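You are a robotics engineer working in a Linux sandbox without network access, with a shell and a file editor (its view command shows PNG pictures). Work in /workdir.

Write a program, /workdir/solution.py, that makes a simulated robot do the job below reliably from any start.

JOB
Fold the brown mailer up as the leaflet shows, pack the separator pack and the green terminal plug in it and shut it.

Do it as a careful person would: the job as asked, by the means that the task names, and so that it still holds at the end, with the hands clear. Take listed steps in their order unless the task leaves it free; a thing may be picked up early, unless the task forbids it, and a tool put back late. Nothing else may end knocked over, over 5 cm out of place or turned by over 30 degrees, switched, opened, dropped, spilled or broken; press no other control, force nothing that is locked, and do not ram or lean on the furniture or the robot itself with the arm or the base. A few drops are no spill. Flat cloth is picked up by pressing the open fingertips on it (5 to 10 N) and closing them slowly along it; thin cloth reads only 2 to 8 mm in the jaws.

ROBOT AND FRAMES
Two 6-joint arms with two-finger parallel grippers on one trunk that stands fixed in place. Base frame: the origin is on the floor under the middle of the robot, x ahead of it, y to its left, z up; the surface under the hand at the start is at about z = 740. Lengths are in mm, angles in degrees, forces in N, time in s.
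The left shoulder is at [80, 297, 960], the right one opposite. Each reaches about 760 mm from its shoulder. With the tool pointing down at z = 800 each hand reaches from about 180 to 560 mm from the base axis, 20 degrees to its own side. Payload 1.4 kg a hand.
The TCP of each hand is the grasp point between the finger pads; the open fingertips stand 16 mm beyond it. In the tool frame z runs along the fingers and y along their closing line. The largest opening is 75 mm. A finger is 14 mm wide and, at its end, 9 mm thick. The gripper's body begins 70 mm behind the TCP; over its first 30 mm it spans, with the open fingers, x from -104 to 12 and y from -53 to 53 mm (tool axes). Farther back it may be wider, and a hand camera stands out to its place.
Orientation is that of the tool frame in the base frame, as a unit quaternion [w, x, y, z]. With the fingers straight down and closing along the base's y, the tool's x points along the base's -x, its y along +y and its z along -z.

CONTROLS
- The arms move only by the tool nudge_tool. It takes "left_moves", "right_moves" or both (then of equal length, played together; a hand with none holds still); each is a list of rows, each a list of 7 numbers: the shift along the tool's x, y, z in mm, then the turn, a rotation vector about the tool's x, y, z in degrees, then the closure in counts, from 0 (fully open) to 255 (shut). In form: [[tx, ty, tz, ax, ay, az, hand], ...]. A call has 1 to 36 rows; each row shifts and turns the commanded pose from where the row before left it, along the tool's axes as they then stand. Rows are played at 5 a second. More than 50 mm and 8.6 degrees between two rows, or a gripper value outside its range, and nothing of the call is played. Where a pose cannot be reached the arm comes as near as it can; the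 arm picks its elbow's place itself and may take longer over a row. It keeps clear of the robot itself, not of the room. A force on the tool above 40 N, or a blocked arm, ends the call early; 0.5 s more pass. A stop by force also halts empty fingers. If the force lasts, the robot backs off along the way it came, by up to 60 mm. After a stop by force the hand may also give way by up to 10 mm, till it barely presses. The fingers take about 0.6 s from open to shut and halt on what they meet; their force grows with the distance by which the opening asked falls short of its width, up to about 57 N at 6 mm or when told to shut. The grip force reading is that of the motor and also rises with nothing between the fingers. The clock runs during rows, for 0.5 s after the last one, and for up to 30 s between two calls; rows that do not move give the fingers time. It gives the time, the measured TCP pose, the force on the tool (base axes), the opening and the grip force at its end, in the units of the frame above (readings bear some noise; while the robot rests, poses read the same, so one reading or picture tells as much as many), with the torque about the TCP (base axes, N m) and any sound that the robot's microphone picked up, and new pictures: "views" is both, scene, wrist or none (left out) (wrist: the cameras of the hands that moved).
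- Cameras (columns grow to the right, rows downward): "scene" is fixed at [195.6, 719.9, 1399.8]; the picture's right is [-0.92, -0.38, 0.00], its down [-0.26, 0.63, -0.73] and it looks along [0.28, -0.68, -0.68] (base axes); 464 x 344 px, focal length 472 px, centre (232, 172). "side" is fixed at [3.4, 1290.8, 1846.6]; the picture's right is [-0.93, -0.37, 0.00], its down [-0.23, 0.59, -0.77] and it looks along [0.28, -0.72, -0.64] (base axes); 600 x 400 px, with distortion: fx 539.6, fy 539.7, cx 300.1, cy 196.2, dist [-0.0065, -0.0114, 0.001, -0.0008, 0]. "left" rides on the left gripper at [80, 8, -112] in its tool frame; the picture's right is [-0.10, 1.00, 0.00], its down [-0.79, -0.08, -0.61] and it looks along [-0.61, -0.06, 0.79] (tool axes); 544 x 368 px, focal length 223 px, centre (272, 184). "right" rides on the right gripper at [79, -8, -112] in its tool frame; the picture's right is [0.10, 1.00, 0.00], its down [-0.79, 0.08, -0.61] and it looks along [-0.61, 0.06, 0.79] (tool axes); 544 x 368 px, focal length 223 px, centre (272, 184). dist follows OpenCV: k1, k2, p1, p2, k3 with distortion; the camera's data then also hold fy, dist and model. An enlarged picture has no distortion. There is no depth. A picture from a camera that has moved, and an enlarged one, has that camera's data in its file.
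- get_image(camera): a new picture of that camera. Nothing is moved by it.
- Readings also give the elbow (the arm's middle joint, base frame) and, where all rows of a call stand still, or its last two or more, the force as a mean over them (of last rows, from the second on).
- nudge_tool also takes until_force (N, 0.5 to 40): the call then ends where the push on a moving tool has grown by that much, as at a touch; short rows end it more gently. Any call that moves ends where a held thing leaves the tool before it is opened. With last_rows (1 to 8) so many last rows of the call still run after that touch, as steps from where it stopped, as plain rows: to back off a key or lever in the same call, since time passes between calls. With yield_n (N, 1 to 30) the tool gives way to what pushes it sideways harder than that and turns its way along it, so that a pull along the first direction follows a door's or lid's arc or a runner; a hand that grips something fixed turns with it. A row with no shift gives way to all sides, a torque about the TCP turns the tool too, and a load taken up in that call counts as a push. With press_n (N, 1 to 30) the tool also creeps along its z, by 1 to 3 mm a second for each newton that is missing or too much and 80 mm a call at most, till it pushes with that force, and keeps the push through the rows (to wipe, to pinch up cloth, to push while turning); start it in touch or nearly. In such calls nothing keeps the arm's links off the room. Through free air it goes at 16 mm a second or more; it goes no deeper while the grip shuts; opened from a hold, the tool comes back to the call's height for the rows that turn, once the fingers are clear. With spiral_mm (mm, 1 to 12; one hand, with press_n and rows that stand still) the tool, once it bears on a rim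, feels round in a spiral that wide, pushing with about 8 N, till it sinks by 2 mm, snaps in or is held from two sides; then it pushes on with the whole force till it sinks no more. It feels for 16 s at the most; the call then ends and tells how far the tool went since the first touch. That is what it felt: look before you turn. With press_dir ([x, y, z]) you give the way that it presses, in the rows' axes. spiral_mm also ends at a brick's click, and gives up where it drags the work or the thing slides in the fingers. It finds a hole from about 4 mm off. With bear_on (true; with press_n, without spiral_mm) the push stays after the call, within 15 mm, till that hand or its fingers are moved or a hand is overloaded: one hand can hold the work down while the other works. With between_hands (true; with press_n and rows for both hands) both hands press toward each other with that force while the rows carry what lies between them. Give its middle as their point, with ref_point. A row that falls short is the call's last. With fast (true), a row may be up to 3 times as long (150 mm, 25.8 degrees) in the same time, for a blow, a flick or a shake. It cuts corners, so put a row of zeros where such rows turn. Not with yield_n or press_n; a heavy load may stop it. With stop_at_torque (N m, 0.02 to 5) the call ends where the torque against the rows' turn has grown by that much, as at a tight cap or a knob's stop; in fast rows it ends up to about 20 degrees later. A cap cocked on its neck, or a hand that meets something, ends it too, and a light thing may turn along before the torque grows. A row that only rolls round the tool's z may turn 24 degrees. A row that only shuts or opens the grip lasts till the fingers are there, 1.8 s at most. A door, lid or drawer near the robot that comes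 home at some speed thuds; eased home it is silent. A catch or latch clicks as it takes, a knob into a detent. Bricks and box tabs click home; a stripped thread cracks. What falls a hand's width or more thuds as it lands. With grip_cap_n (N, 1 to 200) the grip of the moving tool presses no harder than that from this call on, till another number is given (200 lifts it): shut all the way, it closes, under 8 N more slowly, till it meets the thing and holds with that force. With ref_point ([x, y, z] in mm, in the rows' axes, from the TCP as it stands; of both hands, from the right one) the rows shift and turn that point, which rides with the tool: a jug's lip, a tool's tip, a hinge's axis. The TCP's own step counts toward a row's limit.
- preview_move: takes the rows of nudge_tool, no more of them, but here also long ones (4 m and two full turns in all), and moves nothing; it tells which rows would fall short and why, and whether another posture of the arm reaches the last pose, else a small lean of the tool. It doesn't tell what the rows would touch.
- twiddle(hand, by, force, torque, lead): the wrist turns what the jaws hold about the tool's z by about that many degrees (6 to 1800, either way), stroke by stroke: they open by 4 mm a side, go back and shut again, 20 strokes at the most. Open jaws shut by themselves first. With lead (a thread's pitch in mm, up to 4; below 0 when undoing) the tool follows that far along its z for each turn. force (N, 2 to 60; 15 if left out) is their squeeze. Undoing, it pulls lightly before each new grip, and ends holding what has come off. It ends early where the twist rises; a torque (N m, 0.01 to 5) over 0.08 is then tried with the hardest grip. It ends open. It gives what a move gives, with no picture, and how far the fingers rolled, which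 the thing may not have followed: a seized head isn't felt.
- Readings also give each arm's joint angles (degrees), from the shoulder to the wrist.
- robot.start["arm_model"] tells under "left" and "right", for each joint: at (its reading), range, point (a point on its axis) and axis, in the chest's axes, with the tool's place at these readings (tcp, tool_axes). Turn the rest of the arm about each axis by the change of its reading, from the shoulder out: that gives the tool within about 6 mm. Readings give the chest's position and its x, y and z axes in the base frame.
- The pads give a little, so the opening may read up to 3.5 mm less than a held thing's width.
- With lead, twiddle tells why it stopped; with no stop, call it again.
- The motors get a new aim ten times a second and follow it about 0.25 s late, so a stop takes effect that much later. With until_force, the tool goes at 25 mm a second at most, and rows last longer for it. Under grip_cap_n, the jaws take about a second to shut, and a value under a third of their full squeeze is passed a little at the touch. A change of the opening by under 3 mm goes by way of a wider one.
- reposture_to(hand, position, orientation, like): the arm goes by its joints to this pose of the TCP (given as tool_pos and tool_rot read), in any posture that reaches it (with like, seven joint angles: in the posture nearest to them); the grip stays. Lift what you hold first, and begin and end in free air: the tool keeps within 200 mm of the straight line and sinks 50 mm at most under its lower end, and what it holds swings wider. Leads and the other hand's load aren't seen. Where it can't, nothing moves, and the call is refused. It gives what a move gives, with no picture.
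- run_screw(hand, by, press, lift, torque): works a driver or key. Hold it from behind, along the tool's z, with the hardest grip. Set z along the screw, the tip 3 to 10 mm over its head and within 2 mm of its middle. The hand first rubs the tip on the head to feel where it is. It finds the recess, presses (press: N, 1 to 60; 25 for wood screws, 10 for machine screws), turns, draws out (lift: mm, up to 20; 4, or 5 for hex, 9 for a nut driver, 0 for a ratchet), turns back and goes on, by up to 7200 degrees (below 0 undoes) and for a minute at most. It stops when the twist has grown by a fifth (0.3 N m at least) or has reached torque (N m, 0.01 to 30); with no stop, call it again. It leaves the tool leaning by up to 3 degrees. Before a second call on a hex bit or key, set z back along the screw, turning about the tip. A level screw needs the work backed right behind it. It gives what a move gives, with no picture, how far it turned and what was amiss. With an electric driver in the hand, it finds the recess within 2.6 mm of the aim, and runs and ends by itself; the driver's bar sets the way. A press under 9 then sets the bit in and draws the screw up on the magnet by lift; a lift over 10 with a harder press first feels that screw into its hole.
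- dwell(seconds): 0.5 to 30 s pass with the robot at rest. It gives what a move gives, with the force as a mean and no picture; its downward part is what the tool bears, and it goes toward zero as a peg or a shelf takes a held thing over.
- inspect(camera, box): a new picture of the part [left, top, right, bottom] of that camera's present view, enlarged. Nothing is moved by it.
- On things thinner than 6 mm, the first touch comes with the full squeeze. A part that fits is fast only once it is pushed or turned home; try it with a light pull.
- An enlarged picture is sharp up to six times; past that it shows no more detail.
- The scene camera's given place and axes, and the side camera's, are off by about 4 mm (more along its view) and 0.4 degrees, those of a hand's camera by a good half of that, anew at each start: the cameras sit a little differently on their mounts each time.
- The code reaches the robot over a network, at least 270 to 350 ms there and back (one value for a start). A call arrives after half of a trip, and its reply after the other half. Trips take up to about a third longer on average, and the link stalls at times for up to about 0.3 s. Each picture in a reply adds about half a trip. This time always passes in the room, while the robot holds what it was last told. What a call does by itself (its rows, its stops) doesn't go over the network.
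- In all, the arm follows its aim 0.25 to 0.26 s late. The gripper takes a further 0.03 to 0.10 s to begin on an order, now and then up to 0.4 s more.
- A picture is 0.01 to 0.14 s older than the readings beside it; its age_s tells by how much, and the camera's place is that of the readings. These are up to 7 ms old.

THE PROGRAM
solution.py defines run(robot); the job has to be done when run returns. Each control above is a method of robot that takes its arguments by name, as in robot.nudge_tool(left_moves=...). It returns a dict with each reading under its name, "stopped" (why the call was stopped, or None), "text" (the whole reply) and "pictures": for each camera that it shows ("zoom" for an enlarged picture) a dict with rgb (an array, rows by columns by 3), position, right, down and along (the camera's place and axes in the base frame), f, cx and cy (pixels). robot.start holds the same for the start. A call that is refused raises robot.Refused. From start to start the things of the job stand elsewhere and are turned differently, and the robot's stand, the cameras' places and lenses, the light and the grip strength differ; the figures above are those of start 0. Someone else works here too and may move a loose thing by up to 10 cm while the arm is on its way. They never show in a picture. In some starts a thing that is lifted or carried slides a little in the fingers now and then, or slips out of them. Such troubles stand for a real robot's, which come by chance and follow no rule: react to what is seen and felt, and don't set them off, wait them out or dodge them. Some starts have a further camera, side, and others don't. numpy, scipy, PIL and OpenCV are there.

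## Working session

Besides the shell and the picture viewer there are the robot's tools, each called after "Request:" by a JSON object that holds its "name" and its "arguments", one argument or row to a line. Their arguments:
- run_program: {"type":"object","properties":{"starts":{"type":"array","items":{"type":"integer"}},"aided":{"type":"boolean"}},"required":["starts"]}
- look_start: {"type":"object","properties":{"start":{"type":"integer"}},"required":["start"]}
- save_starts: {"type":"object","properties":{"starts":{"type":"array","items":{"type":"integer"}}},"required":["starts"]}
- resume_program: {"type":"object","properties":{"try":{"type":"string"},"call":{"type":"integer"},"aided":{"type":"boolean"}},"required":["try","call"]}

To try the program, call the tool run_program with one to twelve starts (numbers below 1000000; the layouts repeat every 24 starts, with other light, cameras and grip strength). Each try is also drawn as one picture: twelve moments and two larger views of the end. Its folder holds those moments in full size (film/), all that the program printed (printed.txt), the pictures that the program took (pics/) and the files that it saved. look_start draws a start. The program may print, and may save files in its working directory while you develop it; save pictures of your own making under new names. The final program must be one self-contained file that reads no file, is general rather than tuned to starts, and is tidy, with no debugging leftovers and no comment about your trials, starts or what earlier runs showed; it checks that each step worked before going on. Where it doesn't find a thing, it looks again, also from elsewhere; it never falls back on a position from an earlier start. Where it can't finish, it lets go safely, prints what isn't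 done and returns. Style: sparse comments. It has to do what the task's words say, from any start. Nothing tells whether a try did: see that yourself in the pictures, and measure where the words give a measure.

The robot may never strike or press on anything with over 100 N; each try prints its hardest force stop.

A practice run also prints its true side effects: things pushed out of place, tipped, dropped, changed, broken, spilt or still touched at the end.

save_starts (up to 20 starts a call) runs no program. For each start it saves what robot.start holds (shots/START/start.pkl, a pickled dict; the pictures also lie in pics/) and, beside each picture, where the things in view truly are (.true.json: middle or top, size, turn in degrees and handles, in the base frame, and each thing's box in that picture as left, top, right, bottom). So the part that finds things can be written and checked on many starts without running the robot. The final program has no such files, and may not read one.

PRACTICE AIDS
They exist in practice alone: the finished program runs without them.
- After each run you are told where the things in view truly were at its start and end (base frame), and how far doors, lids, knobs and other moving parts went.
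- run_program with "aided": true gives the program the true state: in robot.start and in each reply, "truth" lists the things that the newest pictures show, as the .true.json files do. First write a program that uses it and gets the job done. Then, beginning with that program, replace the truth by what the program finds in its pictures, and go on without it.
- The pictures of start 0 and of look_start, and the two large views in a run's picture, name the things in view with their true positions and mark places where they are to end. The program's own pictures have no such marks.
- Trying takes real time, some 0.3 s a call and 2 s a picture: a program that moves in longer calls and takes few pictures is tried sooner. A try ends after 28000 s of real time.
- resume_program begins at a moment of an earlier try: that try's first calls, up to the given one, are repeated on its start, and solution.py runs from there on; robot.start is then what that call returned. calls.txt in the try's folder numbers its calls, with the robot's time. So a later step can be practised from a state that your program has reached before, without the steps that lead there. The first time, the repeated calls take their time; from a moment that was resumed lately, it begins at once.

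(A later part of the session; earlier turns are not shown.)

```bash
cd /workdir && ls && ls src tools runs | head -80 && cat src/a_base.py
```

```text
__pycache__
cal22.pkl
cal22_left.pkl
cal22_right.pkl
dev.py
hand.py
lib.py
pics
runs
shots
solution.py
src
start0
tools
view
runs:
003_start7
004_start0
005_start22
006_start22
007_start22
008_start22
009_start22
010_start22
011_start22
012_start22
013_start22
014_start22
015_start22
016_start22
017_start22
018_start22
019_start22
020_start22
021_start22
022_start22
023_start22
024_start22
024_start3
025_start22
026_start22
027_start22
028_start22
029_start22
030_start22
031_start22
032_start22
033_start22
034_start22
035_start22
036_start22
037_start22

src:
a_base.py
d_skills.py

tools:
armchk.py
bar.py
calib0.py
calib1.py
geo.py
last.sh
marg.py
mont.py
reach.py
sheet.py
stiff.py
top.py
"""Folds a roll-end mailer, packs two things in it and shuts it."""
from collections import namedtuple

import cv2
import numpy as np
from scipy.ndimage import map_coordinates
from scipy.optimize import least_squares
from scipy.spatial.transform import Rotation

TABLE = 740.0
HANDS = ("left", "right")
SIDE = {"left": -1, "right": 1}
OTHER = {"left": "right", "right": "left"}
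OPEN, SHUT = 0, 255
UP = np.array([0.0, 0.0, 1.0])
DOWN = np.diag([-1.0, 1.0, -1.0])


class Trouble(Exception):
    pass


def sin(a):
    return np.sin(np.radians(a))


def cos(a):
    return np.cos(np.radians(a))


def wrap(a):
    return (a + 180) % 360 - 180


def azimuth(d):
    return np.degrees(np.arctan2(d[1], d[0]))


def rot(vector):
    return cv2.Rodrigues(np.radians(np.array(vector, float)))[0]


def unrot(R):
    return np.degrees(Rotation.from_matrix(R).as_rotvec())


def rx(a):
    return rot([a, 0, 0])


def ry(a):
    return rot([0, a, 0])


def rz(a):
    return rot([0, 0, a])


def gap(width):
    return float(np.clip(255 * (1 - width / 75), 0, 255))


class Frame:
    """An origin and axes in the base frame; mirrored axes turn a right hand's moves into a left hand's."""

    def __init__(self, origin, R):
        self.origin, self.R = np.array(origin, float), R

    def __call__(self, x, y, z):
        return self.origin + self.R @ [x, y, z]

    def local(self, p):
        return (p - self.origin) @ self.R

    def sub(self, x, y, turn=0, z=0):
        return Frame(self(x, y, z), self.R @ rz(turn))

    def side(self, hand):
        return Frame(self.origin, self.R @ np.diag([SIDE[hand], 1.0, 1.0]))

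    def tool(self, camera, lean=0, toward=None, first=np.eye(3)):
        """Fingers down, the camera at an azimuth, the hand leaning toward an azimuth (the camera's if none)."""
        toward = camera if toward is None else toward
        R = self.R @ first @ rz(toward) @ ry(lean) @ rz(camera - toward + 180) @ DOWN
        return R * [1, np.sign(np.linalg.det(R)), 1]


WORLD = Frame([0, 0, TABLE], np.eye(3))

# ---------------------------------------------------------------- arms

JOINT_SIGN = {"left": np.array([-1.0, 1, 1, 1, 1, 1]), "right": np.array([1.0, 1, 1, 1, -1, -1])}
JOINT_ZERO = np.array([0.0, 0, 90, 90, 90, 0])
JOINT_LOW = np.array([-148.0, -88, 2, -88, 2, -118])
JOINT_HIGH = np.array([173.0, 118, 175, 88, 178, 118])
JOINT_AXIS = np.array([[0.0, 0, 1], [0, 1, 0], [0, 1, 0], [0, 1, 0], [1, 0, 0], [0, 0, 1]])
JOINT_POINT = np.array([[0.0, 0, 0], [20, 0, 960], [20, 0, 1224], [265, 0, 1284], [265, 0, 1210], [265, 0, 1210]])
JOINT_STIFFNESS = np.array([80.0, 80, 80, 10, 10, 10])
JOINT_FRICTION = np.array([0.32, 1.1, 0.55, 0.6, 0.7, 0.47])
JOINT_MIDDLE = np.array([20.0, 30, 100, 35, 90, 0])
TIP_AT_ZERO = np.array([221.0, 0, 1027.7])
FOOT = {"left": np.array([60.0, 300, 0]), "right": np.array([60.0, -300, 0])}
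TIP = np.array([0.0, 0, 16])


def forward(hand, q):
    """The fingertips' pose, and each joint's point and axis."""
    R, t, points, axes = np.eye(3), FOOT[hand], [], []
    for axis, point, sign, a in zip(JOINT_AXIS, JOINT_POINT, JOINT_SIGN[hand], q - JOINT_ZERO):
        points.append(R @ point + t)
        axes.append(R @ axis * sign)
        Q = rot(axis * a * sign)
        t = t + R @ (point - Q @ point)
        R = R @ Q
    return R @ TIP_AT_ZERO + t, R @ DOWN, np.array(points), np.array(axes)


def inverse(hand, p, R):
    """The joint angles for a pose of the fingertips, and their least margin in degrees."""
    G = R @ DOWN
    wrist = p - FOOT[hand] + G @ (JOINT_POINT[4] - TIP_AT_ZERO)
    a1 = azimuth(wrist)
    M = rz(-a1) @ G
    pitch, a5, a6 = np.degrees([np.arctan2(M[0, 2], M[2, 2]), -np.arcsin(np.clip(M[1, 2], -1, 1)),
                                np.arctan2(M[1, 0], M[1, 1])])
    r = np.hypot(*wrist[:2]) + 74 * sin(pitch) - 20
    z = wrist[2] + 74 * cos(pitch) - 960
    upper, fore = 264, np.hypot(245, 60)
    c = (r * r + z * z - upper ** 2 - fore ** 2) / (2 * upper * fore)
    bend = np.degrees(np.arccos(np.clip(c, -1, 1)))
    a2 = azimuth([z, r]) - azimuth([upper + fore * cos(bend), fore * sin(bend)])
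    a3 = bend - azimuth([60, 245])
    q = np.array([a1, a2, a3, pitch - a2 - a3, a5, a6]) * JOINT_SIGN[hand] + JOINT_ZERO
    return q, min((q - JOINT_LOW).min(), (JOINT_HIGH - q).min(), bend - 12 - 100 * max(c - 1, 0))


def torques(points, axes, at, force):
    return np.einsum("ij,ij->i", axes, np.cross(at - points, force)) / 1000


def weight_torques(hand, q):
    p, R, points, axes = forward(hand, q)
    links = [((points[1] + points[2]) / 2, 1.3, 2), ((points[2] + points[3]) / 2, 1.0, 3),
             ((points[3] + points[4]) / 2, 0.45, 4), (points[4] + R @ [0, 0, 20], 0.4, 5),
             (p + R @ [-35, 0, -111], 0.7, 6)]
    return sum(torques(points, axes, c, -9.81 * m * UP) * (np.arange(6) < n) for c, m, n in links)


def error_terms(hand, q):
    """What a joint's reading is off by is a sum of these: an offset, a flex and a gain."""
    return np.array([np.ones(6), weight_torques(hand, q), np.radians(q - JOINT_MIDDLE)])


Aim = namedtuple("Aim", "p R grip force at", defaults=(None, None, None, (0, 0, 0), (0, 0, 0)))


class Arm:
    """Turns true fingertip poses into commands that allow for the joints' errors, friction and softness."""

    def __init__(self, name, reading):
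        self.name, self.errors, self.drift = name, np.zeros((3, 6)), np.zeros(6)
        self.read(reading)
        self.aim = Aim(grip=gap(self.width))
        self.resync()

    def read(self, reading):
        w, x, y, z = reading[self.name + "_tool_rot"]
        R = Rotation.from_quat([x, y, z, w]).as_matrix()
        self.measured = np.array(reading[self.name + "_tool_pos"]) + R @ TIP, R
        self.q = inverse(self.name, *self.measured)[0]
        self.width = reading[self.name + "_grip_width"]
        self.force = np.array(reading[self.name + "_force"])

    def resync(self):
        self.command, self.q_aim = self.measured, self.q
        self.aim = Aim(*self.pose(), self.aim.grip)

    def error(self, q):
        return (self.errors * error_terms(self.name, q)).sum(0)

    def pose(self):
        return forward(self.name, self.q + self.error(self.q))[:2]

    def recalibrate(self, errors):
        self.errors = errors
        p, R = forward(self.name, self.q_aim + self.error(self.q_aim))[:2]
        self.aim = self.aim._replace(p=p, R=R)

    def solve(self, aim):
        true, margin = inverse(self.name, aim.p, aim.R)
        q = true - self.error(true - self.error(true))
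        return true, q, min(margin, (q - JOINT_LOW).min() - 2, (JOINT_HIGH - q).min() - 2)

    def steps(self, aims, step, turn, swing):
        last, out = self.aim, []
        for aim in aims:
            aim = Aim(*(old if new is None else new for old, new in zip(last, aim)))
            w, push = unrot(last.R.T @ aim.R), np.subtract(aim.force, last.force)
            n = max(np.linalg.norm(aim.p - last.p) / step, np.linalg.norm(w) / turn, np.linalg.norm(push) / 4, 1)
            if swing:
                start, end = (inverse(self.name, a.p, a.R)[0] for a in (last, aim))
                n = max(n, np.abs(end - start).max() / turn)
            n = int(np.ceil(n - 1e-6))
            for t in np.arange(1, n + 1) / n:
                p, R = last.p + (aim.p - last.p) * t, last.R @ rot(w * t)
                if swing and t < 1:
                    p, R = forward(self.name, start + (end - start) * t)[:2]
                out.append(Aim(p, R, aim.grip, last.force + push * t, aim.at))
            last = aim
        return out

    def commands(self, steps):
        q_last, drift, out = self.q_aim, self.drift, []
        for aim in steps:
            true, q, margin = self.solve(aim)
            if margin < 0:
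                raise Trouble(f"the {self.name} hand cannot reach {aim.p.round()}")
            drift, q_last = np.clip(drift + (q - q_last) / 0.25, -1, 1), q
            free = max(0, 1 - np.linalg.norm(aim.force) / 6)
            give = np.degrees(torques(*forward(self.name, true)[2:], aim.p + aim.at, aim.force) / JOINT_STIFFNESS)
            out.append(np.clip(q + free * drift * JOINT_FRICTION + give, JOINT_LOW + 1.5, JOINT_HIGH - 1.5))
        return out, q_last, drift

    def rows(self, joints, grips):
        (p, R), out = self.command, []
        for q, grip in zip(joints, grips):
            P, Q = forward(self.name, q)[:2]
            shift = R.T @ (P - Q @ TIP - p + R @ TIP)
            out.append([*map(float, shift), *map(float, unrot(R.T @ Q)), int(round(grip))])
            p, R = P, Q
        return out, (p, R)


class Arms:
    def __init__(self, robot):
        self.robot, self.reply, self.heard = robot, robot.start, ""
        self.arm = {h: Arm(h, robot.start) for h in HANDS}

    def __getitem__(self, hand):
        return self.arm[hand]

    def take(self, reply):
        self.reply = reply
        self.heard += " ".join(line for line in reply["text"].lower().splitlines() if "sound" in line or "heard" in line)
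        for arm in self.arm.values():
            arm.read(reply)

    def play(self, joints, grips, check=True, **options):
        """Plays joint commands, halving any step that is too long for one row."""
        for _ in range(4):
            rows = {h: self[h].rows(joints[h], grips[h])[0] for h in joints}
            sizes = np.array([[np.linalg.norm(np.divide(r[:6], [48, 48, 48, 8.2, 8.2, 8.2])) for r in v] for v in rows.values()])
            for i in np.flatnonzero(sizes.max(0) > 1)[::-1]:
                for h in joints:
                    before = joints[h][i - 1] if i else inverse(h, *self[h].command)[0]
                    joints[h].insert(i, (before + joints[h][i]) / 2)
                    grips[h].insert(i, grips[h][i])
            if sizes.max() <= 1:
                break
        for i in range(0, sizes.shape[1], 36):
            parts = {h: self[h].rows(joints[h][i:i + 36], grips[h][i:i + 36]) for h in joints}
            moves = {h + "_moves": part[0] for h, part in parts.items()}
            text = self.robot.preview_move(**moves)["text"] if check else ""
            if "fall short" in text:
                if i:
                    self.hold_still(joints)
                raise Trouble(text)
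            self.take(self.robot.nudge_tool(**moves, **options))
            for h, part in parts.items():
                self[h].command = part[1]
                self[h].aim = self[h].aim._replace(grip=part[0][-1][6])
            if self.reply["stopped"]:
                for h in joints:
                    self[h].resync()
                raise Trouble(self.reply["stopped"])

    def hold_still(self, hands):
        for h in hands:
            command = self[h].command
            self[h].resync()
            self[h].command = command

    def move(self, paths, step=25, turn=6, wait=0, swing=False, **options):
        steps = {h: self[h].steps(aims, step, turn, swing) for h, aims in paths.items()}
        count = max(map(len, steps.values())) + wait
        steps = {h: s + s[-1:] * (count - len(s)) for h, s in steps.items()}
        plans = {h: self[h].commands(s) for h, s in steps.items()}
        self.play({h: plan[0] for h, plan in plans.items()}, {h: [a.grip for a in s] for h, s in steps.items()}, **options)
        for h, plan in plans.items():
            self[h].aim, self[h].q_aim, self[h].drift = steps[h][-1], *plan[1:]

    def go(self, hand, *aims, **options):
        self.move({hand: aims}, **options)

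    def settle(self, *hands, tolerance=1.5, tries=3):
        """Nudges joints that friction has left short of their aim."""
        for _ in range(tries):
            joints = {}
            for arm in map(self.arm.get, hands):
                if np.linalg.norm(arm.pose()[0] - arm.aim.p) > tolerance:
                    lead, short = inverse(arm.name, *arm.command)[0] - arm.q, arm.q_aim - arm.q
                    off, way = np.abs(short) > 0.17, np.sign(short)
                    extra = np.clip(way * lead - np.abs(short) + 0.2, JOINT_FRICTION, 2 * JOINT_FRICTION)
                    joints[arm.name] = [np.where(off, arm.q_aim + way * extra, arm.q + lead / 2)]
                    arm.drift = np.where(off, way, arm.drift)
            if not joints:
                break
            self.play(joints, {h: [self[h].aim.grip] for h in joints}, check=False)

    def dwell(self, seconds):
        self.take(self.robot.dwell(seconds=seconds))
```

```bash
cd /workdir && cat src/d_skills.py && cat dev.py && cat solution.py
```

```text
# ---------------------------------------------------------------- folding

class Span:
    """An open hand astride a flat flap: the far finger pins the card, the near one meets the edge."""

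    def __init__(self, arms, hand, hinge, length, camera, lean):
        self.arms, self.hand, self.hinge, self.camera, self.lean = arms, hand, hinge, camera, lean
        self.far, self.width, self.rocked = length + 3 - 75, 72, -1.5

    def aim(self, z, width, grip, press=0, share=0.35):
        tilt = ry(-self.rocked)
        along = self.hinge.R @ tilt[:, 0]
        p = self.hinge(self.far, 0, z) + self.hinge.R @ tilt @ [width / 2, 0, 5.5 * sin(self.lean)]
        return Aim(p, self.hinge.tool(self.camera, self.lean, first=tilt), grip, -press * UP, (share - 0.5) * width * along)

    def above(self, z=25):
        return self.aim(z, 75, OPEN)

    def land(self):
        self.arms.go(self.hand, self.above(4), step=15, wait=1, grip_cap_n=200)
        self.arms.settle(self.hand, tries=2)
        self.arms.go(self.hand, self.aim(1, 75, OPEN, 16), wait=1, check=False)

    def pinch(self):
        self.arms.go(self.hand, self.aim(1, 72, SHUT, 16, 0.25), wait=5, grip_cap_n=8, check=False)
        self.width = self.arms[self.hand].width

    def rock(self, *angles):
        aims = []
        for self.rocked in angles:
            aims.append(self.aim(1, self.width - 0.07 * self.rocked, SHUT, 16, 0.1))
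        self.arms.go(self.hand, *aims, check=False)
        return self.arms[self.hand].width > self.width - 14

    def leave(self):
        self.arms.go(self.hand, self.aim(1, 75, OPEN, 10, 0.1), wait=1, grip_cap_n=200, check=False)
        self.arms.go(self.hand, self.above(35))


def round_hinge(length, angle, preload):
    """Where a fingertip pushes a flap to an angle: below its edge at first, then on its outer face."""
    t = np.clip((angle - 80) / 50, 0, 1)
    edge = np.array([length * cos(angle) - preload, 0, max(length * sin(angle) - 12, 6)])
    face = np.array([(length - 13) * cos(angle) + 4 * sin(angle), 0, (length - 13) * sin(angle) + 4])
    return edge * (1 - t) + face * t


def sweep(hinge, length, start, end, preload=6):
    angles = np.linspace(start, end, int(abs(end - start) / 9) + 2)
    return [Aim(hinge(*round_hinge(length, a, preload))) for a in angles]
import sys,pickle,glob,numpy as np
np.set_printoptions(precision=1,suppress=True,linewidth=220)
G={}
for f in sorted(glob.glob('/workdir/src/*.py')): exec(compile(open(f).read(),f,'exec'),globals())
def truth(r): return {t['name'].replace('brown mailer ',''):t for t in r.get('truth',[])}
def short(n): return ''.join(w[0] for w in n.split())
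def angles(r):
    T=truth(r); m=T.get('brown mailer',{})
    return str((m.get('centre'),m.get('yaw'),m.get('tilt'))).replace('.0','')+' '+' '.join(f"{short(n)}={t['now']:.0f}" for n,t in sorted(T.items()) if 'now' in t and abs(t['now'])>1.5)
def tframe(r): m=truth(r)['brown mailer']; return Frame([*m['centre'][:2],740],rz(m['yaw']))
def oldcal(A):
    for h in HANDS:
        x=pickle.load(open(f'/workdir/cal22_{h}.pkl','rb')); e=np.array([x[:6],x[12:18],x[24:30]]); e[0,0]-=e[2,0]*np.radians(20); A[h].recalibrate(e)
def sync(A,h,up=0):
    p,R=A[h].measured; p=p+[0,0,up]; q=Rotation.from_matrix(R).as_quat()
    A.take(A.robot.reposture_to(hand=h,position=list(map(float,p-R@TIP)),orientation=list(map(float,np.roll(q,1))),like=list(A.reply[h+'_joint angles'])))
    A[h].resync(); A[h].command=(p,R)
def show(A,h,F,tag=''):
    p,R=A[h].pose(); a=A[h].aim
    print(tag,h[0],'p',F.local(p),'e',(p-a.p)@F.R,'dR',unrot(R@a.R.T)@F.R,'F',A[h].force@F.R,'w',A[h].width,angles(A.reply))
def proj(pic,P):
    d=np.asarray(P,float)-pic['position']; z=d@pic['along']
    return np.stack([d@pic['right']/z*pic['f']+pic['cx'],d@pic['down']/z*pic['f']+pic['cy']],-1)
def zoom(A,P,r,cam='scene',tag='',start=22):
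    pic=pickle.load(open(f'/workdir/shots/{start}/start.pkl','rb'))['pictures'][cam]
    c=proj(pic,P); k=r*pic['f']/((np.array(P)-pic['position'])@pic['along']); H,W=pic['rgb'].shape[:2]
    kx=k*W/H; x=np.clip(c[0],kx,W-kx); y=np.clip(c[1],k,H-k)
    r=A.robot.inspect(camera=cam,box=[int(max(0,x-kx)),int(max(0,y-k)),int(min(W,x+kx)),int(min(H,y+k))])
    print('  Z',tag,angles(r)); return r
class Counting:
    def __init__(s,r): s._r=r; s.n=0; s.start=r.start; s.Refused=r.Refused
    def __getattr__(s,k):
        f=getattr(s._r,k)
        def g(**a): s.n+=1; return f(**a)
        return g
exec(open('/workdir/dev.py').read())
def run(robot):
    robot=Counting(robot); A=Arms(robot); oldcal(A)
    B=Frame([365,-53.3,740],rz(-98))
    A.move({h:[Aim(B.side(h)(190,0,120),B.side(h).tool(270,20))] for h in HANDS},swing=True,views='wrist')
    for name,u,v,L in (('inner wall',150.6,0,58.2),('back ear',83.4,80,49.3)):
        for h in HANDS:
            n=0
            for i in range(6):
                S=Span(A,h,B.side(h).sub(u,v),L,270,20)
                A.go(h,S.above(),views='wrist'); S.land(); S.pinch(); ok=S.rock(0,5,11,17,23,29,33); a=angles(A.reply); w=A[h].width; S.leave()
                print(h,name,S.width,w,ok,a,'->',angles(A.reply)); B=tframe(A.reply); n+=ok
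                if n==2: break
            A.go(h,Aim(B.side(h)(190,v,100),B.side(h).tool(270,20)))
        H={h:B.side(h).sub(u,v) for h in HANDS}
        A.move({h:[Aim(H[h](L+14,0,60),H[h].tool(270,30,0),SHUT),Aim(H[h](L+14,0,7))] for h in HANDS},wait=1,views='wrist')
        A.move({h:sweep(H[h],L,20,20) for h in HANDS},wait=1,step=8); print(angles(A.reply))
        for a,b in ((20,90),(90,140),(140,178)):
            A.move({h:sweep(H[h],L,a,b) for h in HANDS},wait=1); show(A,'right',H['right'],b)
        zoom(A,B(0,30,20),230)
        A.move({h:sweep(H[h],L,178,100,0)+[Aim(H[h](35,0,L-12)),Aim(H[h](50,0,100))] for h in HANDS},views='wrist')
        B=tframe(zoom(A,B(0,30,20),230)); print('call',robot.n)
```

View /workdir/start0/pics/000_scene.png

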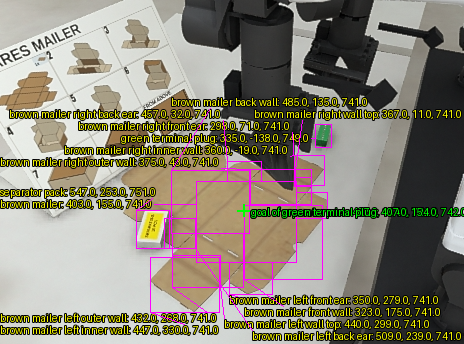

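```bash
cd /workdir && cat tools/calib0.py tools/calib1.py tools/last.sh tools/mont.py hand.py; ls shots/22 shots/22/pics; cat shots/22/pics/*scene.true.json | head -c 3500
```

```text
import sys,pickle,cv2; sys.path.insert(0,'/workdir')
from lib import *
from PIL import Image
from scipy.optimize import least_squares
from scipy.ndimage import map_coordinates
half=[(0,-102),(5.5,-103.5),(9.5,-107.5),(11,-113),(83.4,-113),(83.4,-111.3),(108,-109.7),(132.7,-96),(132.7,-59),(129,-55.3),(129,-54),(145.9,-54),(145.9,-51.3),(208.8,-48.8),(208.8,48.8),(145.9,51.3),(145.9,54),(129,54),(129,55.3),(132.7,59),(132.7,96),(108,109.7),(83.4,111.3),(84,115),(95,120),(103,126),(112,135),(121,146),(129.4,159),(129.4,194.5),(77.8,212.5),(77.8,218),(73.5,218),(73.5,249),(71.5,258.5),(66.5,266),(59,270.5),(51,272),(0,272)]
poly=np.array(half+[(-x,y) for x,y in half[-2:0:-1]])
pts=[];tan=[]
for a,b in zip(poly,np.roll(poly,-1,0)):
    L=np.linalg.norm(b-a)
    if L<7: continue
    for t in np.linspace(0,1,int(L/4)+2)[1:-1]:
        p=a+(b-a)*t
        if abs(p[0])>200 and 15<abs(p[1])<41: continue
        pts.append([*p,0]); tan.append([*(b-a)/L,0])
pts=np.array(pts);tan=np.array(tan)
def fit(pic,c,yaw,dbg=None):
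    rgb=pic['rgb'].astype(float); ch=(rgb[...,0]-rgb[...,2])/(rgb.sum(2)+20); lum=rgb.mean(2)
    P=pts@Rz(yaw).T+c; Tn=tan@Rz(yaw).T
    C0=np.array([pic['right'],pic['down'],pic['along']]).T
    def cam(x):
        C=rv(x[3:6])@C0; return dict(position=pic['position']+x[:3],right=C[:,0],down=C[:,1],along=C[:,2],f=pic['f'],cx=pic['cx'],cy=pic['cy'])
    x=np.zeros(6); H,W=ch.shape
    for rad in (30,20,12,6,4,3):
        k=cam(x); u=project(k,P); t=project(k,P+Tn)-u; t/=np.linalg.norm(t,axis=1)[:,None]; n=np.stack([-t[:,1],t[:,0]],1)
        s=np.arange(-rad-2,rad+2.1,.5); S=u[:,None]+n[:,None]*s[None,:,None]-.5
        v=map_coordinates(ch,[S[...,1],S[...,0]],order=1,mode='nearest'); l=map_coordinates(lum,[S[...,1],S[...,0]],order=1,mode='nearest')
        g=v[:,:-6]-v[:,6:]; g=np.where((l[:,6:]>l[:,:-6]),g,0)
        j=np.argmax(g-0.0005*np.abs(s[3:-3]),1); ar=np.arange(len(j))
        ok=(g[ar,j]>.07)&(u[:,0]>3)&(u[:,0]<W-3)&(u[:,1]>3)&(u[:,1]<H-3)&((P-k['position'])@k['along']>20)
        gl=np.diff(l,axis=1); idx=np.clip(j[:,None]+np.arange(-1,7)[None],0,gl.shape[1]-1); w=np.maximum(gl[ar[:,None],idx],0)**2+1e-9
        off=(w*(s[idx]+.25)).sum(1)/w.sum(1)
        m=(u+n*off[:,None])[ok]
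        f=lambda x: np.r_[((project(cam(x),P[ok])-m)*n[ok]).sum(1),x[:3]*.03,x[3:]*.03]
        r=least_squares(f,x,loss='cauchy',f_scale=rad/6); x=r.x
    if dbg is not None:
        im=cv2.resize(pic['rgb'],None,fx=2,fy=2)
        for p in project(cam(x),P[ok]): cv2.circle(im,tuple(np.round(p*2).astype(int)),1,(255,0,0),-1)
        dbg.append(im)
    return cam(x),x,ok.sum(),np.median(np.abs(r.fun[:-6]))
if __name__=='__main__':
  log=pickle.load(open('runs/005_start22/log.pkl','rb')); out=[];dbg=[]
  for i,(h,kind,P,R,r) in enumerate(log):
    if kind!='pic': continue
    pic=r['pictures'][h]; rd=log[i-1][4]
    k,x,n,res=fit(pic,np.array([365,-53.3,741.5]),-98.0,dbg)
    p=np.array(rd[h+'_tool_pos']); Rr=quat(rd[h+'_tool_rot']); q=joints(rd,h)
    D=rv(x[3:]); tip=p+Rr@[0,0,16]; tt=D@(tip-pic['position'])+k['position']
    qt=ik(h,D@(p-pic['position'])+k['position'],D@Rr)[0]
    print(h,q.round(),'n',n,f'{res:.2f}','dcam',x[:3],'rot',x[3:],'dtip',tt-tip,'dq',qt-ik(h,p,Rr)[0])
    out.append((h,q,p,Rr,pic['position'],x))
  pickle.dump(out,open('cal22.pkl','wb'))
  Image.fromarray(np.vstack([np.hstack([dbg[0],dbg[5]]),np.hstack([dbg[13],dbg[16]])])).save('view/a.png')
import sys,pickle; sys.path.insert(0,'/workdir')
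from lib import *
from scipy.optimize import least_squares
np.set_printoptions(precision=2)
D=pickle.load(open('cal22.pkl','rb'))
log=pickle.load(open('runs/005_start22/log.pkl','rb'))
cmds=[(h,P,R) for h,k,P,R,r in log if k=='pic']
def grav(h,q):
    p,R,ps,ax=fk(h,q,True)
    pts=[((ps[1]+ps[2])/2,1.3,2),((ps[2]+ps[3])/2,1.0,3),((ps[3]+ps[4])/2,.45,4),(ps[4]+R@[0,0,20],.4,5),(p+R@[-35,0,-95],.7,6)]
    tau=np.zeros(6)
    for c,m,n in pts:
        for j in range(n): tau[j]+=ax[j]@np.cross(c-ps[j],[0,0,-9.81*m])/1000
    return tau
for h in ('left','right'):
  d=[(x,c) for x,c in zip(D,cmds) if x[0]==h]
  for mode in (3,):
    def res(x,show=False):
        out=[]
        for (_,q,p,R,cp,e),(_,P,Rc) in d:
            q=ik(h,p,R)[0]; qc=ik(h,P,Rc)[0]; tau=grav(h,q)
            qt=q+x[:6]
            if mode>=1: qt=qt+x[12:18]*tau
            if mode>=2: qt=qt+x[18:24]*np.tanh((qc-q)/.3)
            if mode==3: qt=qt+x[24:30]*(q-[40,30,100,35,90,0])/57.3
            p2,R2=fk(h,qt); cl=R.T@(cp-p)
            Rm=rv(e[3:])@R@rv(x[9:12]).T; pm=cp+e[:3]-Rm@(cl+x[6:9])
            out.append(np.r_[(pm+Rm@[0,0,16]-p2-R2@[0,0,16]),logr(Rm@R2.T)*3])
        if show: return np.array(out)
        return np.r_[np.ravel(out),x[:6]/3,x[6:9]/2,x[9:12]/.25,x[12:18]/1,x[18:24]/.5,x[24:30]/2]
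    r=least_squares(res,np.zeros(30)); x=r.x; o=res(x,True)
    print(h,mode,'off',x[:6],'cam',x[6:12],'flex',x[12:18],'back',x[18:],'rms',o.std(0))
  print(o)
  pickle.dump(x,open(f'cal22_{h}.pkl','wb'))
#!/bin/bash
# montage of the last run's pictures: last.sh cols scale [skip] [count]
cd /workdir; d=${D:-$(ls -d runs/*|tail -1)}; python3 tools/mont.py view/a.png ${1:-4} ${2:-1} $(ls $d/pics/*.png | grep -v /000_ | tail -n +${3:-1} | head -${4:-16}); date +%T
import sys,glob,numpy as np,cv2
from PIL import Image
# mont.py out cols scale files...
out,cols,sc=sys.argv[1],int(sys.argv[2]),float(sys.argv[3]); fs=sys.argv[4:]
W,H=int(464*sc),int(344*sc); ims=[]
for f in fs:
    im=np.array(Image.open(f).convert('RGB').resize((W,H),Image.LANCZOS))
    cv2.putText(im,f.split('/')[-1][:-4],(4,14),0,0.5,(255,0,0),1); ims.append(im)
while len(ims)%cols: ims.append(ims[0]*0)
Image.fromarray(np.vstack([np.hstack(ims[i:i+cols]) for i in range(0,len(ims),cols)])).save(out)
from lib import *
from scipy.spatial import cKDTree, ConvexHull
def boxv(x,y,z): return np.array([(a,b,c) for a in x for b in y for c in z],float)
def cylv(c,ax,r,l0,l1,n=12):
    ax=unit(ax); u=unit(np.cross(ax,[.3,.5,.8])); v=np.cross(ax,u)
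    return np.array([c+ax*l+r*(u*np.cos(a)+v*np.sin(a)) for l in (l0,l1) for a in np.arange(n)*2*np.pi/n])
def finger_parts():
    tip=np.array([(6,0,16),(-5,0,16),(6,4,16),(-5,4,16),(8,0,-10),(-27,0,-10),(8,9,-10),(-27,8,-10)],float)
    mid=np.array([(8,0,-10),(-27,0,-10),(8,9,-10),(-27,8,-10),(10,0,-45),(-58,0,-45),(10,26,-45),(-58,14,-45)],float)
    top=np.array([(10,0,-45),(-58,0,-45),(10,26,-45),(-58,14,-45),(11,0,-68),(-92,0,-60),(-92,0,-68),(11,32,-58),(11,32,-68),(-92,18,-60),(-92,18,-68)],float)
    return [tip,mid,top]
def hand_parts(h,w):
    P={}
    for s in (1,-1):
        for i,f in enumerate(finger_parts()): P[f'f{i}{"+-"[s<0]}']=(f+[0,w/2,0])*[1,s,1]
    P['body']=boxv((-104,12),(-53,53),(-100,-70)); P['motor']=cylv(np.array([-44.,0,0]),[0,0,1],29,-195,-100)
    P['lug']=boxv((-102,-72),(-16,16),(-125,-100))
    cy=8 if h=='left' else -8
    P['cam']=boxv((-13,13),(-13,13),(-24,0))@Ry(-37.6).T+[80,cy,-112]; P['stick']=boxv((-5,80),(cy-4,cy+4),(-128,-120))
    return P
def surf(V,step=5):
    out=[]
    for t in V[ConvexHull(V).simplices]:
        n=int(max(np.linalg.norm(t-np.roll(t,1,0),axis=1))/step)+1
        i,j=np.mgrid[:n+1,:n+1]; m=i+j<=n; a,b=i[m]/n,j[m]/n
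        out.append(t[0]+a[:,None]*(t[1]-t[0])+b[:,None]*(t[2]-t[0]))
    out=np.vstack(out); return out[np.unique(np.round(out/(step*.6)),axis=0,return_index=True)[1]]
_c={}
def cloud(h,p,R,w=0,arm=True):
    if (h,w) not in _c:
        P=hand_parts(h,w); S={k:surf(v) for k,v in P.items()}; _c[h,w]=np.vstack(list(S.values())),np.concatenate([[k]*len(v) for k,v in S.items()])
    X,L=_c[h,w]; X=X@R.T+p
    if arm:
        q=ik(h,p,R)[0]; _,_,ps,ax=fk(h,q,True); a5=ax[4]*SIGN[h][4]
        for n,V in (('j5',cylv(ps[4],a5,30,28,75)),('j4',cylv(ps[3],ax[3],32,-35,35)),('l4',cylv(ps[4]+a5*50,ps[3]-ps[4],28,0,85)),('fore',cylv(ps[3],ps[2]+unit(np.cross(ps[3]-ps[2],ax[3]))*60-ps[3],28,0,250))):
            S=surf(V,9); X=np.vstack([X,S]); L=np.r_[L,[n]*len(S)]
    return X,L
def gap(A,B):
    d,i=cKDTree(A[0]).query(B[0]); j=np.argmin(d); return d[j],A[1][i[j]],B[1][j]
shots/22:
pics
start.pkl

shots/22/pics:
000_left.json
000_left.png
000_left.true.json
000_right.json
000_right.png
000_right.true.json
000_scene.json
000_scene.png
000_scene.true.json
000_side.json
000_side.png
000_side.true.json
{"time_s": 0.0, "things": [{"name": "brown mailer", "centre": [365.0, -53.0, 741.0], "size": [171.0, 107.0, 2.0], "yaw": -98.0, "tilt": 0, "foot_top_z": [740.0, 742.0], "box": [150, 222, 214, 300]}, {"name": "separator pack", "centre": [488.0, 231.0, 749.0], "size": [72.0, 44.0, 18.0], "yaw": 111.0, "tilt": 0, "foot_top_z": [740.0, 758.0], "box": [177, 139, 208, 166]}, {"name": "brown mailer inside", "top": [369.0, -54.0, 742.0], "size": [132.0, 81.0], "yaw": -98.0}, {"name": "green terminal plug", "centre": [605.0, -225.0, 749.0], "size": [61.0, 24.0, 18.0], "yaw": -74.0, "tilt": 0, "foot_top_z": [740.0, 758.0], "box": [303, 271, 333, 303]}, {"name": "brown mailer left front ear", "centre":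 [298.0, 64.0, 741.0], "handles": [[305.0, 81.0, 741.0]], "moves": "turns", "axis": [0.99, -0.14, 0.0], "pivot": [293.0, 41.0, 741.0], "now": -0.0, "shut_open": [90.0, 0.0], "box": [124, 215, 150, 237]}, {"name": "brown mailer left wall top", "centre": [385.0, 94.0, 741.0], "moves": "turns", "axis": [0.99, -0.14, 0.0], "pivot": [385.0, 91.0, 741.0], "now": 0.0, "shut_open": [90.0, 0.0], "box": [148, 200, 191, 210]}, {"name": "brown mailer left outer wall", "centre": [381.0, 62.0, 741.0], "moves": "turns", "axis": [0.99, -0.14, 0.0], "pivot": [377.0, 32.0, 741.0], "now": -0.0, "shut_open": [90.0, 0.0], "box": [147, 202, 197, 231]}, {"name": "brown mailer left inner wall", "centre": [389.0, 125.0, 741.0], "handles": [[392.0, 147.0, 741.0]], "moves": "turns", "axis": [0.99, -0.14, 0.0], "pivot": [385.0, 96.0, 741.0], "now": 0.0, "shut_open": [90.0, 0.0], "box": [146, 182, 191, 209]}, {"name": "brown mailer front wall", "centre": [283.0, -42.0, 741.0], "moves": "turns", "axis": [0.14, 0.99, 0.0], "pivot": [312.0, -46.0, 741.0], "now": 0.0, "shut_open": [90.0, 0.0], "box": [124, 232, 162, 306]}, {"name": "brown mailer left back ear", "centre": [461.0, 42.0, 741.0], "handles": [[459.0, 60.0, 741.0]], "moves": "turns", "axis": [0.99, -0.14, 0.0], "pivot": [459.0, 18.0, 741.0], "now": 0.0, "shut_open": [90.0, 0.0], "box": [195, 203, 222, 223]}, {"name": "brown mailer back wall", "centre": [448.0, -64.0, 741.0], "moves": "turns", "axis": [-0.14, -0.99, 0.0], "pivot": [418.0, -60.0, 741.0], "now": -0.0, "shut_open": [90.0, 0.0], "box": [198, 218, 241, 287]}, {"name": "brown mailer left lid wing", "centre": [544.0, 23.0, 741.0], "handles": [[558.0, 43.0, 741.0]], "moves": "turns", "axis": [0.99, -0.14, 0.0], "pivot": [539.0, 1.0, 741.0], "now": 0.0, "shut_open": [90.0, 0.0], "box":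 [224, 196, 265, 219]}, {"name": "brown mailer right front ear", "centre": [269.0, -148.0, 741.0], "handles": [[271.0, -166.0, 741.0]], "moves": "turns", "axis": [-0.99, 0.14, 0.0], "pivot": [270.0, -124.0, 741.0], "now": -0.0, "shut_open": [90.0, 0.0], "box": [133, 299, 164, 327]}, {"name": "brown mailer right outer wall", "centre": [349.0, -168.0, 741.0], "moves": "turns", "axis": [-0.99, 0.14, 0.0], "pivot": [353.0, -138.0, 741.0], "now": -0.0, "shut_open": [90.0, 0.0], "box": [162, 288, 221, 328]}, {"name": "brown mailer lid", "centre": [529.0, -76.0, 741.0], "moves": "turns", "axis": [-0.14, -0.99, 0.0], "pivot": [477.0, -68.0, 741.0], "now": -0.0, "shut_open": [90.0, 0.0], "box": [224, 211, 288, 279]}, {"name": "brown mailer right inner wall", "centre": [340.0, -231.0, 741.0], "handles": [[337.0, -253.0, 741.0]], "moves": "turns", "axis": [-0.99, 0.14, 0.0], "pivot": [344.0, -202.0, 741.0], "now": 0.0, "shut_open": [90.0, 0.0], "box": [168, 318, 224, 344]}]}
```

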